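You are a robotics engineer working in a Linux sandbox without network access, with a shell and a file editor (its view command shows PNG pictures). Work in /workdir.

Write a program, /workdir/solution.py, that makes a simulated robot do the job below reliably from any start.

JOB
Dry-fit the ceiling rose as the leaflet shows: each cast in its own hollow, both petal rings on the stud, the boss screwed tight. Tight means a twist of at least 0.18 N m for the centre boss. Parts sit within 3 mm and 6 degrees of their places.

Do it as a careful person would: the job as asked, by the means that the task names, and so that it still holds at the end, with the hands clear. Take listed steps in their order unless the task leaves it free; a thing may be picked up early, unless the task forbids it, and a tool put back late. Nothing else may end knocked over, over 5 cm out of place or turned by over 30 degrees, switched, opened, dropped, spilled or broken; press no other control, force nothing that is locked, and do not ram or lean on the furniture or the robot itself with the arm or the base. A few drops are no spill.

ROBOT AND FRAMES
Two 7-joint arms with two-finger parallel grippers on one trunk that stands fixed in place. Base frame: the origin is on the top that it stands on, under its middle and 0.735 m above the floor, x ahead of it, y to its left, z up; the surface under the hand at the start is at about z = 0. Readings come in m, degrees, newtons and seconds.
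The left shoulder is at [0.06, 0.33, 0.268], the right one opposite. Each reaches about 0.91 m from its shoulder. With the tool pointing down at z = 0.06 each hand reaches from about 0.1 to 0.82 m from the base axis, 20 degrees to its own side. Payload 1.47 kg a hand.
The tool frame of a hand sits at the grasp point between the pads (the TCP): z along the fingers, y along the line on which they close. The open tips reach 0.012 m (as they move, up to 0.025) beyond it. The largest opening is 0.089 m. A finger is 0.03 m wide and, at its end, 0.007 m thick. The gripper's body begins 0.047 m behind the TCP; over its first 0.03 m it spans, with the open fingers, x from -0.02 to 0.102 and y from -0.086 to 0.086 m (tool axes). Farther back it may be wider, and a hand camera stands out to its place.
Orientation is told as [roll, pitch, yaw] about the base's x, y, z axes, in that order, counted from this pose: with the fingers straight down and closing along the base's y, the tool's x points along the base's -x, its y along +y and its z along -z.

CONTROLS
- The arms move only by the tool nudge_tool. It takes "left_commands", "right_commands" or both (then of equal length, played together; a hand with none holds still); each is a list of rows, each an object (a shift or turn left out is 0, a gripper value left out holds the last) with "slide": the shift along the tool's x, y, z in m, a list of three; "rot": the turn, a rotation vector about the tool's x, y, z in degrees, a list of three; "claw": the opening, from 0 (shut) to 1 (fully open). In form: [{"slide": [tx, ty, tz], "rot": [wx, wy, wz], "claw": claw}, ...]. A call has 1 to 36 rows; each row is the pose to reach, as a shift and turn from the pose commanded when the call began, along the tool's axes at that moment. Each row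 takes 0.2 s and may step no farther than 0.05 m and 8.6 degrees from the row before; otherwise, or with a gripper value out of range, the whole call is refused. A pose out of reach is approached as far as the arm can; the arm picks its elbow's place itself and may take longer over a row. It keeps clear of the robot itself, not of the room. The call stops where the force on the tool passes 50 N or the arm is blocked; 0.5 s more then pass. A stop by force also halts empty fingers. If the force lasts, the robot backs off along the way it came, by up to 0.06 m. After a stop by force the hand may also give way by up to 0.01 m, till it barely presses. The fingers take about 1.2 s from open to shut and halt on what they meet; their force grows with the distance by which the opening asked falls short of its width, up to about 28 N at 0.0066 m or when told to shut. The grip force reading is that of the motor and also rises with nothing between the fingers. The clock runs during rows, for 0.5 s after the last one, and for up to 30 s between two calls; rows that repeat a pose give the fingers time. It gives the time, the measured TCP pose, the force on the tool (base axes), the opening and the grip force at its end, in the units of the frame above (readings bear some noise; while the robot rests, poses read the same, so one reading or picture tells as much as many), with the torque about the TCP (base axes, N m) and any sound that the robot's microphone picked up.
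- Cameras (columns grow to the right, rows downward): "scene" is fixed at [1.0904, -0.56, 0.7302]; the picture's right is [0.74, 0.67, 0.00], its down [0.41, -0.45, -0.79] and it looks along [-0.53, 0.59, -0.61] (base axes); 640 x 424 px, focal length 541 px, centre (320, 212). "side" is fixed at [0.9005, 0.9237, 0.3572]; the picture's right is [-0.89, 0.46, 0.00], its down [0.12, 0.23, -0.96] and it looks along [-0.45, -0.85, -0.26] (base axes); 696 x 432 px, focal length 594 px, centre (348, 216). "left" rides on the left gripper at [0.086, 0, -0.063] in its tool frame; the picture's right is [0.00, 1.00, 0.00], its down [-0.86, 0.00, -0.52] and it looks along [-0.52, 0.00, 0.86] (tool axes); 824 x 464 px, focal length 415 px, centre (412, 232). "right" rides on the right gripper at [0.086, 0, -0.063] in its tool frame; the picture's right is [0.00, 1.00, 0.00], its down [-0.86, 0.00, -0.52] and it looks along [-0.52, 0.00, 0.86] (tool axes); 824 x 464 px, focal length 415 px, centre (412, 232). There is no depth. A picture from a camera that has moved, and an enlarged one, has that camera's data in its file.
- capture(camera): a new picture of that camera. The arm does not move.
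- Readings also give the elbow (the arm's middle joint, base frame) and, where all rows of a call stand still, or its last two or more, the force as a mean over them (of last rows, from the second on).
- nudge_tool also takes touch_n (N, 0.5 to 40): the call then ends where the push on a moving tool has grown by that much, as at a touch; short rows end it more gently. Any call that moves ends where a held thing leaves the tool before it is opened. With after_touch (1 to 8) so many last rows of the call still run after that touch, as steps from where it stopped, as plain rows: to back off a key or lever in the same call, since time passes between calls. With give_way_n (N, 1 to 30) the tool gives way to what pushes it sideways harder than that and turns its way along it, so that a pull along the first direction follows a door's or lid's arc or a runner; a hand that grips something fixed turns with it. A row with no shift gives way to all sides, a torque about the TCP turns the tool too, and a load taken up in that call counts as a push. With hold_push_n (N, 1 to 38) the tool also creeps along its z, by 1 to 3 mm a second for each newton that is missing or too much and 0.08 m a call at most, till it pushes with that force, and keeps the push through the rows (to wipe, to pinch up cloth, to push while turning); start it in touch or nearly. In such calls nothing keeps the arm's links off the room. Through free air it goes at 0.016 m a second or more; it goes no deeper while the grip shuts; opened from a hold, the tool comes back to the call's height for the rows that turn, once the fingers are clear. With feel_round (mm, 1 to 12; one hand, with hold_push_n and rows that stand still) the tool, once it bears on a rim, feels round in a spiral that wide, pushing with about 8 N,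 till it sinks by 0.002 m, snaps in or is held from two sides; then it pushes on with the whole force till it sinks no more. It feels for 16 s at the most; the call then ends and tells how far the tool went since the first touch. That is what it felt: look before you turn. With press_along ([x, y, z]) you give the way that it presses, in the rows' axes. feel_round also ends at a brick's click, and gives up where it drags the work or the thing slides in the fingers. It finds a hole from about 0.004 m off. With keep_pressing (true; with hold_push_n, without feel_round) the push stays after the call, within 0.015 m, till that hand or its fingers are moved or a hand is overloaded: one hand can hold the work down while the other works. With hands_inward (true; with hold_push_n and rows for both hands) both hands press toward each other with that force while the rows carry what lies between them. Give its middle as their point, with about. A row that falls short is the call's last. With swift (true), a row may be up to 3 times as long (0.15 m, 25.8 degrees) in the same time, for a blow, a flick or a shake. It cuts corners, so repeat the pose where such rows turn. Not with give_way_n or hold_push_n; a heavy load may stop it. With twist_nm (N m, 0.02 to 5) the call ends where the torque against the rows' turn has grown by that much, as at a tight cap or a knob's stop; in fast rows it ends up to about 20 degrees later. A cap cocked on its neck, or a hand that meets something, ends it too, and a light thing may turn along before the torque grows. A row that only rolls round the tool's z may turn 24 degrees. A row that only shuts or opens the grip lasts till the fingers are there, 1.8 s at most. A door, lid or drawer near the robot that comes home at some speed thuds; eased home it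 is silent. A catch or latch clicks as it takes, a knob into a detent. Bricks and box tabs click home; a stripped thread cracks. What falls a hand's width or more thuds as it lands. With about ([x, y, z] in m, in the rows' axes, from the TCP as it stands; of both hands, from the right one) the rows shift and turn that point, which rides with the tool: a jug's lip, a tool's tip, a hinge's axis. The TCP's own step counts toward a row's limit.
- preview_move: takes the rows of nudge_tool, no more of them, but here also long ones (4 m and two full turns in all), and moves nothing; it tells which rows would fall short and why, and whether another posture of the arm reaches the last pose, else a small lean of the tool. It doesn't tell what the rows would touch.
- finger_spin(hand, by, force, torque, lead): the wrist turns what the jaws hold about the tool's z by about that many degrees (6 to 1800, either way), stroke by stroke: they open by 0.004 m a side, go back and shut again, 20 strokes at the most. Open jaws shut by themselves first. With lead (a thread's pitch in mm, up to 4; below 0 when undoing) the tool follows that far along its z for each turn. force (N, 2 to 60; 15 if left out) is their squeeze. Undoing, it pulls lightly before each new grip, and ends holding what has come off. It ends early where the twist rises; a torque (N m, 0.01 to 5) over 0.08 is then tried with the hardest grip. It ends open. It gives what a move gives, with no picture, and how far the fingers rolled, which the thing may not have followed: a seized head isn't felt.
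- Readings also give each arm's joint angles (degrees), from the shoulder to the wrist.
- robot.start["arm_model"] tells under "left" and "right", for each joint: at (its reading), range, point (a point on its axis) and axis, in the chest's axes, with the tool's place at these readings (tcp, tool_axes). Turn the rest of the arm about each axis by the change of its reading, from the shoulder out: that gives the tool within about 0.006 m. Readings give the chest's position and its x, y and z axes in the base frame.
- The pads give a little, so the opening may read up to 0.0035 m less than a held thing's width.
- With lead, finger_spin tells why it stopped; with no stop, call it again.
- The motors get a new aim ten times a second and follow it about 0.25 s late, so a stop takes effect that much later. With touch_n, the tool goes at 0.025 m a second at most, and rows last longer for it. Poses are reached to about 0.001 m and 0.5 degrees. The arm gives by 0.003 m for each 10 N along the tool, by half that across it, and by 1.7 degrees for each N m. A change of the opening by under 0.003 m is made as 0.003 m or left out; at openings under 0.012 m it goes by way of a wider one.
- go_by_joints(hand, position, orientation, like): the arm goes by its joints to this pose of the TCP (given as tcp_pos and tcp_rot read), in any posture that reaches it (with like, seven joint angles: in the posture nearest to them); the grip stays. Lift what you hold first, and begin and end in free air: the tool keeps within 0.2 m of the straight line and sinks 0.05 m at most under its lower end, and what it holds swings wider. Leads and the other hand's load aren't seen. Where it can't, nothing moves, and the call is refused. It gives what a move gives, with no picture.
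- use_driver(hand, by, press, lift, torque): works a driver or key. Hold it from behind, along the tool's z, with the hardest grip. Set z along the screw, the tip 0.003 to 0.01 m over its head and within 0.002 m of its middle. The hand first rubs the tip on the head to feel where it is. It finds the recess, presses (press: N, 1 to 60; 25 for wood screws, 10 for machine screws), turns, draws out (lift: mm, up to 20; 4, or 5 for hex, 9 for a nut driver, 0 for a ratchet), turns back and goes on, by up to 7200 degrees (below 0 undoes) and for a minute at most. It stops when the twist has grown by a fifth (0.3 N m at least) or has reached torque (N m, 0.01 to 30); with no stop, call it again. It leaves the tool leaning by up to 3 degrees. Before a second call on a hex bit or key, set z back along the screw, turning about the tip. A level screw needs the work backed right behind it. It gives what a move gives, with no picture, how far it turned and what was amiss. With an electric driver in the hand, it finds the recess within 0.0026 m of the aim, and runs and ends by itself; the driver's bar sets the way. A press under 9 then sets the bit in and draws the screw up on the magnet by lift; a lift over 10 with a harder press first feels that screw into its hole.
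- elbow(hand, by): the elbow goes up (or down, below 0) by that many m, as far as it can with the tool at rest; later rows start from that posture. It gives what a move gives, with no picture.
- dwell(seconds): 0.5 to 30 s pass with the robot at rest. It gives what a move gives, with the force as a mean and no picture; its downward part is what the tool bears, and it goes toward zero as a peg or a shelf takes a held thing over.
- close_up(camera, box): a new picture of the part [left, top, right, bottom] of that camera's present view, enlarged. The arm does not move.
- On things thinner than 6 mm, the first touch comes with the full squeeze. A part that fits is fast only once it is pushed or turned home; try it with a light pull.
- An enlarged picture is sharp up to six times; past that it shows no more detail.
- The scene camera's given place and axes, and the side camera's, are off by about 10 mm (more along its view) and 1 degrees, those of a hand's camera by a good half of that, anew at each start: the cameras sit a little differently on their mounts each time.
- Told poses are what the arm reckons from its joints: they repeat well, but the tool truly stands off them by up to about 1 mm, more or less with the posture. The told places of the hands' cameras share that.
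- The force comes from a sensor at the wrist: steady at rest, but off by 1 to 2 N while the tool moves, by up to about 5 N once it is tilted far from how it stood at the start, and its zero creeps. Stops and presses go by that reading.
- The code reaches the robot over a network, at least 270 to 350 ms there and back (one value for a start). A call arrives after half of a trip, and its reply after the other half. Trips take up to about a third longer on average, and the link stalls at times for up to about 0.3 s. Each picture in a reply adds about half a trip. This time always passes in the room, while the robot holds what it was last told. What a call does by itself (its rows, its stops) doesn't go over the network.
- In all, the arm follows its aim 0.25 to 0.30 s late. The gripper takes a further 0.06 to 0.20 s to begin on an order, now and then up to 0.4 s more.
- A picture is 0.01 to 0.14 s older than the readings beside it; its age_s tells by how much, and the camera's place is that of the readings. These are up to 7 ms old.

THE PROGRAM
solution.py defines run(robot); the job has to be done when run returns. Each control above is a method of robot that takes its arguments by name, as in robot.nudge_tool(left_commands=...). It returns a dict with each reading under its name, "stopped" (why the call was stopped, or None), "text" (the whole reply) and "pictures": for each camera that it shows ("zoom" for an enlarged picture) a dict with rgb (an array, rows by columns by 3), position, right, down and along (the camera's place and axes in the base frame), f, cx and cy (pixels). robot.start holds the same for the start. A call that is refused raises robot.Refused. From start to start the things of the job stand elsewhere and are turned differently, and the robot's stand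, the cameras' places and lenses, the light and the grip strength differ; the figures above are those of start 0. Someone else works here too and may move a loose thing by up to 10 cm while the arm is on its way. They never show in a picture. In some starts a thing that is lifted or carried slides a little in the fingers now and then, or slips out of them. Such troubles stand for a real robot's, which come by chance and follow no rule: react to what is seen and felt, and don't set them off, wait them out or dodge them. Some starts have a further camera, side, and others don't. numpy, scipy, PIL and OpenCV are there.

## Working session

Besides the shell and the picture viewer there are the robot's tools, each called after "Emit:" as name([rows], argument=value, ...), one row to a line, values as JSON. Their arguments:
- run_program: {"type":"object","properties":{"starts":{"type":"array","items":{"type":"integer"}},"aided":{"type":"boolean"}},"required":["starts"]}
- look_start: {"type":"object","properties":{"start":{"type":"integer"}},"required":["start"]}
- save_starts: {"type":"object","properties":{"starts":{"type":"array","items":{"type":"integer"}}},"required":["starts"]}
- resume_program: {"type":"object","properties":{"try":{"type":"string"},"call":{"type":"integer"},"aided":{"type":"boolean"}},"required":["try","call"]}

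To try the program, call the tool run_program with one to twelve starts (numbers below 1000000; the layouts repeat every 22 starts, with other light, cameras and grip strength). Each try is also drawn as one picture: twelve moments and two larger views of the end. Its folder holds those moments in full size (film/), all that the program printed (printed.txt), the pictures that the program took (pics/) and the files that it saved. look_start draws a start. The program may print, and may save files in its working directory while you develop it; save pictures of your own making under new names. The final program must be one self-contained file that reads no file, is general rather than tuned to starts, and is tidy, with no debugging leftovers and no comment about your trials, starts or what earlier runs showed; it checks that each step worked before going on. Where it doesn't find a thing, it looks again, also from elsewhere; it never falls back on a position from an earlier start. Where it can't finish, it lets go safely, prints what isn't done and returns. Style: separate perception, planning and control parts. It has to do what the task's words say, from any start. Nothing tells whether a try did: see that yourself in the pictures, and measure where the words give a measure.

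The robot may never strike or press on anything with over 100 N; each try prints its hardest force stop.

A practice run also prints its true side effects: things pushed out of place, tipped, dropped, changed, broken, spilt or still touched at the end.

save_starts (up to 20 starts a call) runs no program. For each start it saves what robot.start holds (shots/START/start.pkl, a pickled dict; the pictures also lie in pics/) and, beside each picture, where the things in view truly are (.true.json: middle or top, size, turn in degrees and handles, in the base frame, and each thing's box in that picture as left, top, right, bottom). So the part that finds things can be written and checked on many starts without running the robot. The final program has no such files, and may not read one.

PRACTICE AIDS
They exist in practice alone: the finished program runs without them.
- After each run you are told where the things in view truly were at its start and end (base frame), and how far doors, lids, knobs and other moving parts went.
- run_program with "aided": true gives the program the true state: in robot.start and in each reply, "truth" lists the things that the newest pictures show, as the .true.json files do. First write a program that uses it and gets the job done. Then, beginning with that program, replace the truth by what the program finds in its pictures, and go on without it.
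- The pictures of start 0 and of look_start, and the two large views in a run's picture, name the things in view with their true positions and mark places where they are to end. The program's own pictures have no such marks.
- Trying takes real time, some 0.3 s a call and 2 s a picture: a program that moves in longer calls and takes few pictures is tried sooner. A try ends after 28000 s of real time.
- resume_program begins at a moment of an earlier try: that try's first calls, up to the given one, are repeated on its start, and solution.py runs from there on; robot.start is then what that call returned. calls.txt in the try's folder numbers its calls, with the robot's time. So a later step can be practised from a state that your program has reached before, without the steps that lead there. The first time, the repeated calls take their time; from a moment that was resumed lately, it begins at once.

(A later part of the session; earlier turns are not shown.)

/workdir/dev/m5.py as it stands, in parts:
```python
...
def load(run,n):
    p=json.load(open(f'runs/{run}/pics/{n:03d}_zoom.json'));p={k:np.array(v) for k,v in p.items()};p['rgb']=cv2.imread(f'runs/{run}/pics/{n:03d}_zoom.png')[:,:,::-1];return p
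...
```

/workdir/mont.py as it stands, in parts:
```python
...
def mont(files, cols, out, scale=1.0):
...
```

```bash
cd /workdir && cat dev/base.py dev/kin0.py dev/geo.py mont.py ortho.py lst.py; ls shots/0 shots/0/pics; python3 -c "
import json;d=json.load(open('shots/0/pics/'+[f for f in __import__('os').listdir('shots/0/pics') if 'scene' in f and 'true' in f][0]));print(json.dumps(d)[:1800])"; python3 -c "import numpy,scipy,cv2,sys;print(numpy.__version__,scipy.__version__,cv2.__version__,sys.version)"
```

```text
import numpy as np, cv2, pickle, time
from scipy.spatial.transform import Rotation as Rot
R0=np.diag([-1.,1,-1])
def rpy(r,p,y): return Rot.from_euler('xyz',[r,p,y],degrees=True).as_matrix()@R0
class Bot:
    def __init__(s,robot):
        s.r=robot; s.last=robot.start; s.shots=[]
    def pose(s,h): return np.array(s.last[h+'_tcp_pos']), rpy(*s.last[h+'_tcp_rot'])
    def rows(s,h,p,R,claw=None,step=0.035,rstep=7.5):
        p0,Ra=s.pose(h)
        d=Ra.T@(np.array(p)-p0); w=Rot.from_matrix(Ra.T@R).as_rotvec(degrees=True)
        n=int(max(1,np.ceil(np.linalg.norm(d)/step),np.ceil(np.linalg.norm(w)/rstep)))
        rows=[{'slide':(d*k/n).tolist(),'rot':(w*k/n).tolist()} for k in range(1,n+1)]
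        rows.append(dict(rows[-1]))
        if claw is not None:
            for r in rows: r['claw']=claw
        return rows
    def move(s,h,p,R,claw=None,**kw):
        t=time.time()
        r=s.r.nudge_tool(**{h+'_commands':s.rows(h,p,R,claw)},**kw); s.last=r
        q,Q=s.pose(h)
        print('move',h,np.round(p,4),'err',np.round((q-p)*1000,1),np.round(Rot.from_matrix(Q@R.T).as_rotvec(degrees=True),2),r['stopped'],r[h+'_joint angles'],r[h+'_elbow'],list(r.get('pictures',{})),'%.1fs'%(time.time()-t))
        return r
    def cap(s,cam,name,box=None):
        t=time.time()
        r=s.r.capture(camera=cam) if box is None else s.r.close_up(camera=cam,box=[int(b) for b in box])
        p=dict(r['pictures'][cam if box is None else 'zoom']); p['name']=name; p['cam']=cam
        p['state']={k:v for k,v in s.last.items() if k not in('pictures','text','arm_model')}
        s.shots.append(p); print('cap',name,'%.1fs'%(time.time()-t))
        return p
    def look(s,h,pt,dist,yaw,tilt):
        "camera at dist from pt, looking at it; tilt=0 camera vertical, 31 = tool vertical"
        R=rpy(0,31.17-tilt,0); R=Rot.from_euler('z',yaw,degrees=True).as_matrix()@R
        al=R@np.array([-.5176,0,.8557]); p=np.array(pt)-al*dist-R@np.array([.086,0,-.063])
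        return s.move(h,p,R)
    def save(s,f='shots.pkl'): pickle.dump(s.shots,open(f,'wb'))
def rot(axis, ang):
    ang=np.asarray(ang,float); k=np.asarray(axis,float)
    K=np.array([[0,-k[2],k[1]],[k[2],0,-k[0]],[-k[1],k[0],0]])
    return np.eye(3)+np.sin(ang)[...,None,None]*K+(1-np.cos(ang))[...,None,None]*(K@K)
OFFS=np.array([[0,0,0],[0,0,0],[0,0,.293],[.0525,0,0],[-.0775,0,.3426],[0,0,0],[-.076,0,.0969],[0,0,.1498]])
def fk(h,q):
    s=-1 if h=='left' else 1
    q=np.radians(q); p=np.broadcast_to(np.array([.06,-.33*s,.268]),q.shape[:-1]+(3,)); R=np.broadcast_to(np.eye(3),q.shape[:-1]+(3,3))
    Ps,Rs,As=[],[],[]
    for i in range(7):
        p=p+R@OFFS[i]; a=np.array([0,0,s]) if i%2==0 else np.array([0,1,0])
        As.append(R@a); R=R@rot(a,q[...,i]); Ps.append(p);Rs.append(R)
    return p+R@OFFS[7], R@np.diag([-1.,-1,1]), np.stack(Ps,-2), np.stack(Rs,-3), np.stack(As,-2)
def ik(h,p,R,j3=0):
    s=-1 if h=='left' else 1
    S=np.array([.06,-.33*s,.268]); W=p-.2467*R[:,2]; az=np.arctan2(*(W-S)[1::-1])
    x=R[:,0]; j7=(np.degrees(az-np.arctan2(x[1],x[0]))+180)%360-180
    q=np.array([s*np.degrees(az),20,j3,90,0,70,s*j7],float)
    for it in range(100):
        t,T,P,_,A=fk(h,q); e=np.r_[p-t,0.3*Rot.from_matrix(R@T.T).as_rotvec()]
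        J=np.r_[np.cross(A,t-P).T,0.3*A.T]; J[:,2]=0
        d=J.T@np.linalg.solve(J@J.T+1e-4*np.eye(6),e); d*=min(1,0.3/max(abs(d).max(),1e-9)); q+=np.degrees(d)
        if abs(e).max()<1e-5: break
    q[6]=(q[6]+180)%360-180
    return q,abs(e).max()
def torpy(R): return Rot.from_matrix(R@R0).as_euler('xyz',degrees=True)
def goj(s,h,p,R,j3=0):
    p=np.array(p); q,e=ik(h,p,R,j3); t=time.time(); t0=s.last['time']
    if e>1e-3 or abs(q[6])>172: print('NO IK',p,q.round(),e); return None
    try: r=s.r.go_by_joints(hand=h,position=p.tolist(),orientation=torpy(R).tolist(),like=q.tolist())
    except s.r.Refused as ex: print('REFUSED',ex); return None
    q0=s.last[h+'_joint angles']; s.last=r; a,A=s.pose(h)
    print('goj',h,p.round(3),'err',np.round((a-p)*1000,1),np.round(Rot.from_matrix(A@R.T).as_rotvec(degrees=True),2),r['stopped'],q.round(),'dq',np.round(r[h+'_joint angles']-q,1),'span %.0f'%abs(q-q0).max(),'simt %.1f'%(r['time']-t0),'%.1fs'%(time.time()-t))
    return r
Bot.goj=goj
def look(s,h,pt,dist,yaw,tilt):
    R=rpy(0,31.17-tilt,0); R=Rot.from_euler('z',yaw,degrees=True).as_matrix()@R
    al=R@np.array([-.5176,0,.8557]); p=np.array(pt)-al*dist-R@np.array([.086,0,-.063])
    return s.goj(h,p,R)
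Bot.look=look
def zoomat(b,h,name,pt,half,full=True):
    p=b.cap(h,name)
    H,W=p['rgb'].shape[:2]
    P=np.array(pt)-p['position']; d=P@p['along']; u=p['f']*(P@p['right'])/d+p['cx']; v=p['f']*(P@p['down'])/d+p['cy']
    r=half*p['f']/d
    b.cap(h,name+'z',[max(0,u-r*W/H),max(0,v-r),min(W,u+r*W/H),min(H,v+r)])
import numpy as np,pickle
def ray(p,u,v):
    d=p['along']+p['right']*(u-p['cx'])/p['f']+p['down']*(v-p['cy'])/p['f']; return d/np.linalg.norm(d)
def tri(obs):
    A=np.zeros((3,3));b=np.zeros(3)
    for p,u,v in obs:
        d=ray(p,u,v);M=np.eye(3)-np.outer(d,d);A+=M;b+=M@p['position']
    return np.linalg.solve(A,b)
def onz(p,u,v,z):
    d=ray(p,u,v); return p['position']+d*(z-p['position'][2])/d[2]
def proj(p,X):
    P=np.asarray(X)-p['position']; d=P@p['along']
    return np.stack([p['f']*(P@p['right'])/d+p['cx'],p['f']*(P@p['down'])/d+p['cy']],-1)
def start(s): return pickle.load(open(f'/workdir/shots/{s}/start.pkl','rb'))
import sys, cv2, numpy as np
def mont(files, cols, out, scale=1.0):
    ims=[cv2.imread(f) if isinstance(f,str) else f for f in files]
    h=max(i.shape[0] for i in ims); w=max(i.shape[1] for i in ims)
    rows=(len(ims)+cols-1)//cols
    M=np.zeros((rows*h,cols*w,3),np.uint8)
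    for k,i in enumerate(ims):
        M[k//cols*h:k//cols*h+i.shape[0], k%cols*w:k%cols*w+i.shape[1]]=i
    if scale!=1: M=cv2.resize(M,None,fx=scale,fy=scale,interpolation=cv2.INTER_AREA if scale<1 else cv2.INTER_CUBIC)
    cv2.imwrite(out,M)
if __name__=='__main__':
    mont(sys.argv[4:],int(sys.argv[2]),sys.argv[1],float(sys.argv[3]))
import pickle,numpy as np,cv2,json
from mont import mont
def ortho(p,z,x0,x1,y0,y1,res):
    xs=np.arange(x1,x0,-res); ys=np.arange(y1,y0,-res)
    X,Y=np.meshgrid(xs,ys,indexing='ij')
    P=np.stack([X,Y,np.full_like(X,z)],-1)-p['position']
    d=P@p['along']; d=np.where(d>0.01,d,np.nan)
    u=p['f']*(P@p['right'])/d+p['cx']-0.5; v=p['f']*(P@p['down'])/d+p['cy']-0.5
    return cv2.remap(p['rgb'][:,:,::-1].copy(),np.nan_to_num(u,nan=-9).astype('f4'),np.nan_to_num(v,nan=-9).astype('f4'),cv2.INTER_LINEAR)
if __name__=='__main__':
    ims=[]
    for s in range(22):
        d=pickle.load(open(f'shots/{s}/start.pkl','rb'))
        im=ortho(d['pictures']['scene'],0.02,-0.1,0.85,-0.8,0.7,0.0032)
        for y in(.33,-.33): cv2.circle(im,(int((0.7-y)/.0032),int((0.85-.06)/.0032)),15,(0,0,255),1)
        cv2.putText(im,str(s),(5,20),0,0.7,(0,255,255),2)
        ims.append(im)
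    mont(ims,4,'view/a.png')
import json,glob,pickle
for s in range(24):
    T={}
    for f in glob.glob(f'shots/{s}/pics/*.true.json'):
        for t in json.load(open(f))['things']:
            T[(t['name'],tuple(t['centre']))]=t
    d=pickle.load(open(f'shots/{s}/start.pkl','rb'))
    print(s,len(T),list(d['pictures']),d['left_tcp_pos'],d['right_tcp_pos'],d['chest position'])
    for k,t in sorted(T.items()):
        if t['tilt']>0 or abs(t['foot_top_z'][0]-0.009)>0.0015 or 'cast' not in t['name']: print('    ',t['name'],t['centre'],t['yaw'],t['tilt'],t['foot_top_z'])
shots/0:
pics
start.pkl

shots/0/pics:
000_left.json
000_left.png
000_left.true.json
000_right.json
000_right.png
000_right.true.json
000_scene.json
000_scene.png
000_scene.true.json
000_side.json
000_side.png
000_side.true.json
{"time_s": 0.0, "things": [{"name": "broad leaf cast", "centre": [0.6, 0.265, 0.019], "size": [0.074, 0.042, 0.021], "yaw": -177.0, "tilt": 0, "foot_top_z": [0.009, 0.03], "box": [382, 193, 414, 214]}, {"name": "slim leaf cast", "centre": [0.6, 0.402, 0.019], "size": [0.052, 0.021, 0.021], "yaw": 177.0, "tilt": 0, "foot_top_z": [0.009, 0.03], "box": [421, 169, 441, 185]}, {"name": "flower cast", "centre": [0.687, -0.177, 0.016], "size": [0.03, 0.03, 0.019], "yaw": 166.0, "tilt": 35, "foot_top_z": [-0.002, 0.034], "box": [274, 335, 294, 356]}, {"name": "beaded border cast", "centre": [0.615, -0.234, 0.019], "size": [0.036, 0.153, 0.02], "yaw": -178.0, "tilt": 0, "foot_top_z": [0.009, 0.029], "box": [192, 313, 265, 377]}, {"name": "broad leaf cast", "centre": [0.6, 0.34, 0.019], "size": [0.074, 0.042, 0.021], "yaw": 176.0, "tilt": 0, "foot_top_z": [0.009, 0.03], "box": [403, 178, 432, 199]}, {"name": "slim leaf cast", "centre": [0.301, 0.421, 0.01], "size": [0.052, 0.021, 0.021], "yaw":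 97.0, "tilt": 90, "foot_top_z": [-0.002, 0.023], "box": [331, 128, 347, 140]}, {"name": "flower cast", "centre": [0.426, -0.334, 0.019], "size": [0.03, 0.03, 0.019], "yaw": -93.0, "tilt": 0, "foot_top_z": [0.009, 0.028], "box": [100, 307, 120, 326]}, {"name": "beaded border cast", "centre": [0.547, -0.235, 0.019], "size": [0.036, 0.153, 0.02], "yaw": 179.0, "tilt": 0, "foot_top_z": [0.009, 0.029], "box": [164, 295, 239, 353]}, {"name": "broad leaf cast", "centre": [0.49, 0.265, 0.019], "size": [0.074, 0.042, 0.021], "yaw": 178.0, "tilt": 0, "foot_top_z": [0.009, 0.03], "box": [345, 174, 373, 194]}, {"name": "slim leaf cast", "centre": [0.5, 0.402, 0.019], "size": [0.052, 0.021, 0.021], "yaw": -176.0, "tilt": 0, "foot_top_z": [0.009, 0.03], "box": [386, 154, 406, 168]}, {"name": "flower cas
2.3.5 1.16.1 4.12.0 3.13.15 (main, Aug  5 2026, 12:25:43) [GCC 15.3.0]
```

View /workdir/start0/pics/000_scene.png

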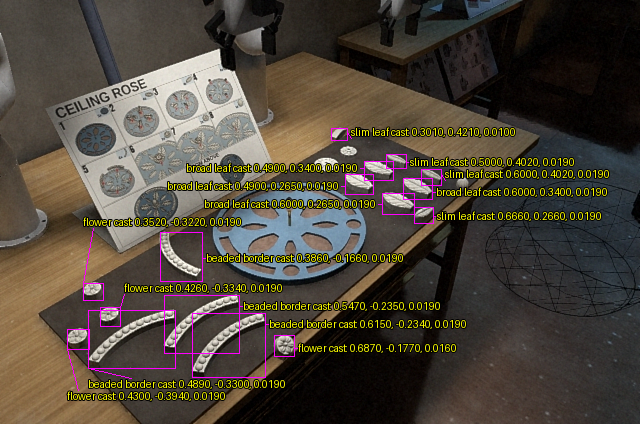

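```bash
cd /workdir && python3 -c "
import pickle,cv2,numpy as np
from mont import mont
S=pickle.load(open('runs/005_start0/shots.pkl','rb'))
print([s['name'] for s in S])
ims=[s['rgb'][:,:,::-1] for s in S if not s['name'].endswith('z')]
mont(ims[:12],3,'view/a.png',0.7)
S=pickle.load(open('runs/006_start0/shots.pkl','rb'))
print([s['name'] for s in S])
"; cat dev/m3.py dev/m6.py
```

```text
['plateL0', 'plateL1', 'plateL2', 'plateL3', 'plateL4', 'plateL5', 'plateL6', 'plateL7', 'plateL8', 'plateL9', 'broad0', 'broad0z', 'broad1', 'broad1z', 'broad2', 'broad2z', 'slim0', 'slim0z', 'slim1', 'slim1z', 'slim2', 'slim2z', 'ring10', 'ring10z', 'ring11', 'ring11z', 'ring12', 'ring12z', 'ring20', 'ring20z', 'ring21', 'ring21z', 'ring22', 'ring22z', 'boss0', 'boss0z', 'boss1', 'boss1z', 'boss2', 'boss2z', 'flower0', 'flower0z', 'flower1', 'flower1z', 'flower2', 'flower2z', 'border0', 'border0z', 'border1', 'border1z', 'border2', 'border2z']
['plateL0', 'plateL1', 'plateL2', 'plateL3', 'plateL4', 'plateL5', 'plateL6', 'plateL7', 'plateL8', 'stud', 'studz', 'grip0', 'grip0z', 'own0', 'grip1', 'grip1z', 'own1', 'grip2', 'grip2z', 'own2', 'grip3', 'grip3z', 'own3', 'plateR0', 'plateR1', 'plateR2', 'plateR3', 'plateR4', 'plateR5', 'armS', 'armD']
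import sys; sys.path.insert(0,'dev'); sys.path.insert(0,'.')
from geo import *
import cv2
from ortho import ortho
from mont import mont
from scipy.spatial.transform import Rotation as Rot
z=pickle.load(open('dev/he0.pkl','rb'))
def fix(p):
    h=z[5:15] if p['cam']=='left' else z[15:25]
    C=np.c_[p['right'],p['down'],p['along']];p=dict(p);p['position']=p['position']+C@h[:3]
    C=C@Rot.from_rotvec(h[3:6]).as_matrix();p['right'],p['down'],p['along']=C.T;return p
D={p['name']:fix(p) for r in('005','006') for p in pickle.load(open(f'runs/{r}_start0/shots.pkl','rb')) if p['cam'] in('left','right')}
if __name__=='__main__':
    ims=[]
    for k,c,zz in [('broad0z',(.49,.265),.023),('slim0z',(.5,.402),.023),('ring10z',(.378,.28),.017),('ring20z',(.378,.365),.017),('flower0z',(.426,-.334),.023),('boss0z',(.68,.415),.023)]:
        im=ortho(D[k],zz,c[0]-.045,c[0]+.045,c[1]-.045,c[1]+.045,0.00015); im=(255*(im/255.)**.7).astype('u1')
        ims.append(im[:600,:600])
    mont(ims,3,'view/a.png')
import sys; sys.path.insert(0,'dev'); sys.path.insert(0,'.')
from geo import *
import cv2
from scipy.optimize import least_squares
from scipy.spatial.transform import Rotation as Rot
from scipy.ndimage import map_coordinates
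np.set_printoptions(precision=3,suppress=True,linewidth=160)
S=pickle.load(open('runs/006_start0/shots.pkl','rb')); V=[p for p in S if p['name'].startswith('plate')]
g0=np.array([155,132,16,126,146,32.3, 38,8,53,16,71,20.5,82,22,99,16,114,2, 46,4.5,58,8.5,72,11,79,11,90,8,100,1.5, 0,1.])
def poly(v,n=5):
    v=v.reshape(-1,2); P=np.r_[v*[1,-1],v[::-1]]; Q=np.roll(P,-1,0); t=((np.arange(n)+1)/(n+1))[:,None,None]
    T=(Q-P)/np.linalg.norm(Q-P,axis=1)[:,None]
    return (P+(Q-P)*t).reshape(-1,2), np.tile(np.c_[T[:,1],-T[:,0]],(n,1))
def model(g):
    e=lambda a:np.c_[np.cos(a),np.sin(a)]
    R=lambda a:np.array([[np.cos(a),np.sin(a)],[-np.sin(a),np.cos(a)]])
    P=[];N=[]
    a=np.linspace(-.78,.78,20);P.append(g[0]*e(a));N.append(-e(a))
    a=np.linspace(0,6.28,20)[:-1];P.append((g[2]*e(a)+[g[1],0])@R(np.pi/4));N.append(e(a)@R(np.pi/4))
    h=np.radians(g[5]);a=np.linspace(-h,h,22)[1:-1];P+=[g[3]*e(a),g[4]*e(a)];N+=[-e(a),e(a)]
    r=np.linspace(g[3],g[4],7)[1:-1]
    for s in(1,-1): P.append(r[:,None]*e(np.array([s*h])));N.append(np.repeat(e(np.array([s*(h+np.pi/2)])),5,0))
    p,n=poly(g[6:18]);P.append(p);N.append(n)
    p,n=poly(g[18:30]);P.append(p@R(np.pi/4));N.append(n@R(np.pi/4))
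    P=np.concatenate(P);N=np.concatenate(N)
    P=np.concatenate([P@R(k*np.pi/2) for k in range(4)])/1000;N=np.concatenate([N@R(k*np.pi/2) for k in range(4)])
    return np.c_[P,0*P[:,0]],np.c_[N,0*P[:,0]]
def pr(v,x,P,g):
    C=np.c_[v['right'],v['down'],v['along']]@Rot.from_rotvec(x[3:]).as_matrix()
    X=(P+[.493,.033,.025]-v['position']-x[:3])@C; u=X[:,:2]/X[:,2:]
    u=u*(1+g[30]*(u**2).sum(1,keepdims=True))*g[31]
    return u*v['f']+[v['cx']-.5,v['cy']-.5]
for v in V:
    im=v['rgb'].astype('f4'); v['F']=cv2.GaussianBlur(im[...,2]-0.3*im[...,0],(0,0),0.8)
def meas(v,x,g,rng):
    P,N=model(g);u=pr(v,x,P,g);t=pr(v,x,P+1e-4*np.c_[-N[:,1],N[:,0],N[:,2]],g)-u;t/=np.linalg.norm(t,axis=1)[:,None]
    n=np.c_[t[:,1],-t[:,0]];n*=np.sign(((pr(v,x,P+1e-4*N,g)-u)*n).sum(1))[:,None]
    s=np.arange(-rng,rng+.01,.25);pts=u[:,None]+s[:,None]*n[:,None]
    pf=map_coordinates(v['F'],[pts[...,1],pts[...,0]],order=1,cval=np.nan)
    d=np.nan_to_num(pf[:,4:]-pf[:,:-4]);k=d.argmax(1).clip(2,d.shape[1]-3);i=np.arange(len(k))
    a,b,c=d[i,k-2],d[i,k],d[i,k+2];o=s[k+2]+0.5*0.5*(a-c)/np.minimum(a-2*b+c,-1e-6)
    ok=(b>8)&(b>=a)&(b>=c)&np.isfinite(pf).all(1)
    return u+o[:,None]*n,n,ok
X=np.zeros((len(V),6));g=g0.copy()
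for j,v in enumerate(V):
    for rng in (20,15,10,7,5,3):
        m,n,ok=meas(v,X[j],g,rng);P=model(g)[0]
        X[j]=least_squares(lambda x:((pr(v,x,P,g)-m)*n).sum(1)[ok],X[j],loss='cauchy',f_scale=rng/5).x
for rng in (3,2.5,2):
    M=[meas(v,X[j],g,rng) for j,v in enumerate(V)]
    def f(z):
        g=z[:32];P=model(g)[0]
        return np.concatenate([((pr(v,z[32+6*j:38+6*j],P,g)-M[j][0])*M[j][1]).sum(1)[M[j][2]] for j,v in enumerate(V)]+[[(g[1]-132)*100]])
    r=least_squares(f,np.r_[g,X.ravel()],loss='soft_l1',f_scale=.3,x_scale='jac',max_nfev=12);g=r.x[:32];X=r.x[32:].reshape(-1,6)
    pass
# hand-eye
M=[meas(v,X[j],g,2) for j,v in enumerate(V)]
P=model(g)[0]
for cam in('left','right'):
  I=[j for j,v in enumerate(V) if v['cam']==cam]
  for free in ([0,0,0,0],[1,0,0,0],[1,1,0,0],[1,1,1,1]):
    def f(z):
        gg=g.copy();k=z[:4]*free;gg[30]=k[1];gg[31]=1+k[0]
        return np.concatenate([((pr(V[j],z[4+6*i:10+6*i],P,gg)+k[2:]-M[j][0])*M[j][1]).sum(1)[M[j][2]] for i,j in enumerate(I)]+[z[:4]*1e-3])
    r=least_squares(f,np.r_[0,0,0,0,X[I].ravel()],loss='soft_l1',f_scale=.3,x_scale='jac');print(cam,free,'%.4f'%np.median(abs(r.fun)),'%.1f'%r.cost,(r.x[:4]*free).round(4).tolist())
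# hollow depth + stud from studz: PnP then floor edge
v=[p for p in S if p['name']=='studz'][0];w=[p for p in S if p['name']=='stud'][0]
z=pickle.load(open('dev/he0.pkl','rb'))
im=w['rgb'].astype('f4'); w['F']=cv2.GaussianBlur(im[...,2]-0.3*im[...,0],(0,0),0.8);x=np.r_[0,0,0,0,0,0.]
C=np.c_[w['right'],w['down'],w['along']];x[:3]=C@z[5:8]+np.array([.493,.033,.025])-z[:3];x[3:]=z[8:11]
for rng in (7,5,3,2):
    m,n,ok=meas(w,x,g,rng);x=least_squares(lambda x:((pr(w,x,P,g)-m)*n).sum(1)[ok],x,loss='cauchy',f_scale=rng/5).x
im=v['rgb'][:,:,::-1].copy()
for d,col in((0,(0,255,0)),(.005,(0,0,255)),(.006,(255,255,0)),(.007,(0,255,255))):
    for u in pr(v,x,P-[0,0,d/.9924],g): cv2.circle(im,(int(round(u[0])),int(round(u[1]))),1,col,-1)
for h in (0,.038,.039,.040):
    a=np.arange(0,6.28,.5)
    for u in pr(v,x,np.c_[.002*np.cos(a),.002*np.sin(a),0*a+h/.9924],g): cv2.circle(im,(int(round(u[0])),int(round(u[1]))),1,(0,0,255) if h!=.039 else (255,0,0),-1)
cv2.imwrite('view/a.png',cv2.resize(im,None,fx=1.6,fy=1.6))
```

View /workdir/view/a.png

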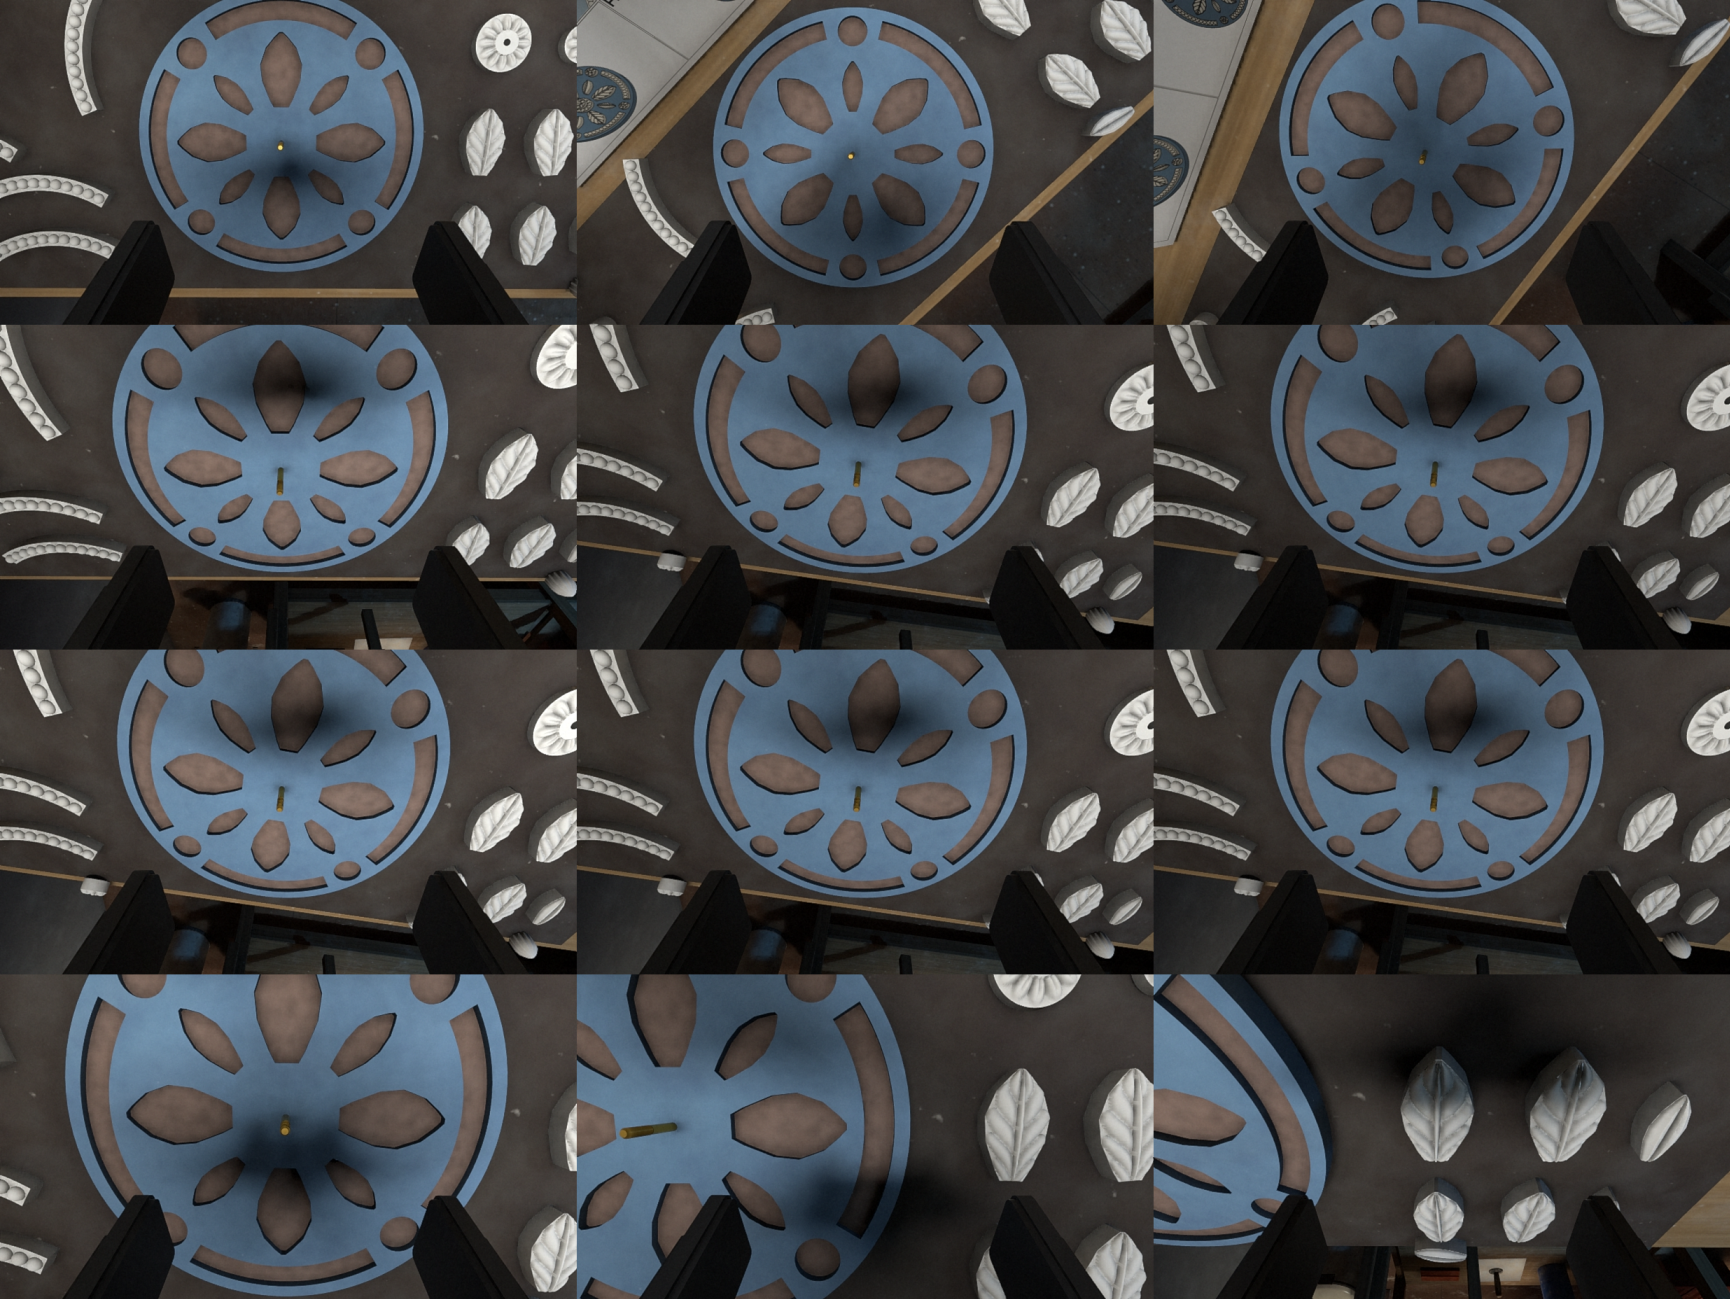

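```bash
cd /workdir && python3 -c "
import pickle,cv2,numpy as np
from mont import mont
S=pickle.load(open('runs/005_start0/shots.pkl','rb'))
ims=[(255*(s['rgb'][:,160:664,::-1]/255.)**.7).astype('u1') for s in S if s['name'].endswith('z')]
mont(ims,6,'view/a.png',0.62)
ims=[cv2.imread(f'shots/{s}/pics/000_scene.png') for s in (6,11,20,16,1,2,3,5,7)]
mont(ims,3,'view/b.png',1)
"
```

```text
(no output)
```

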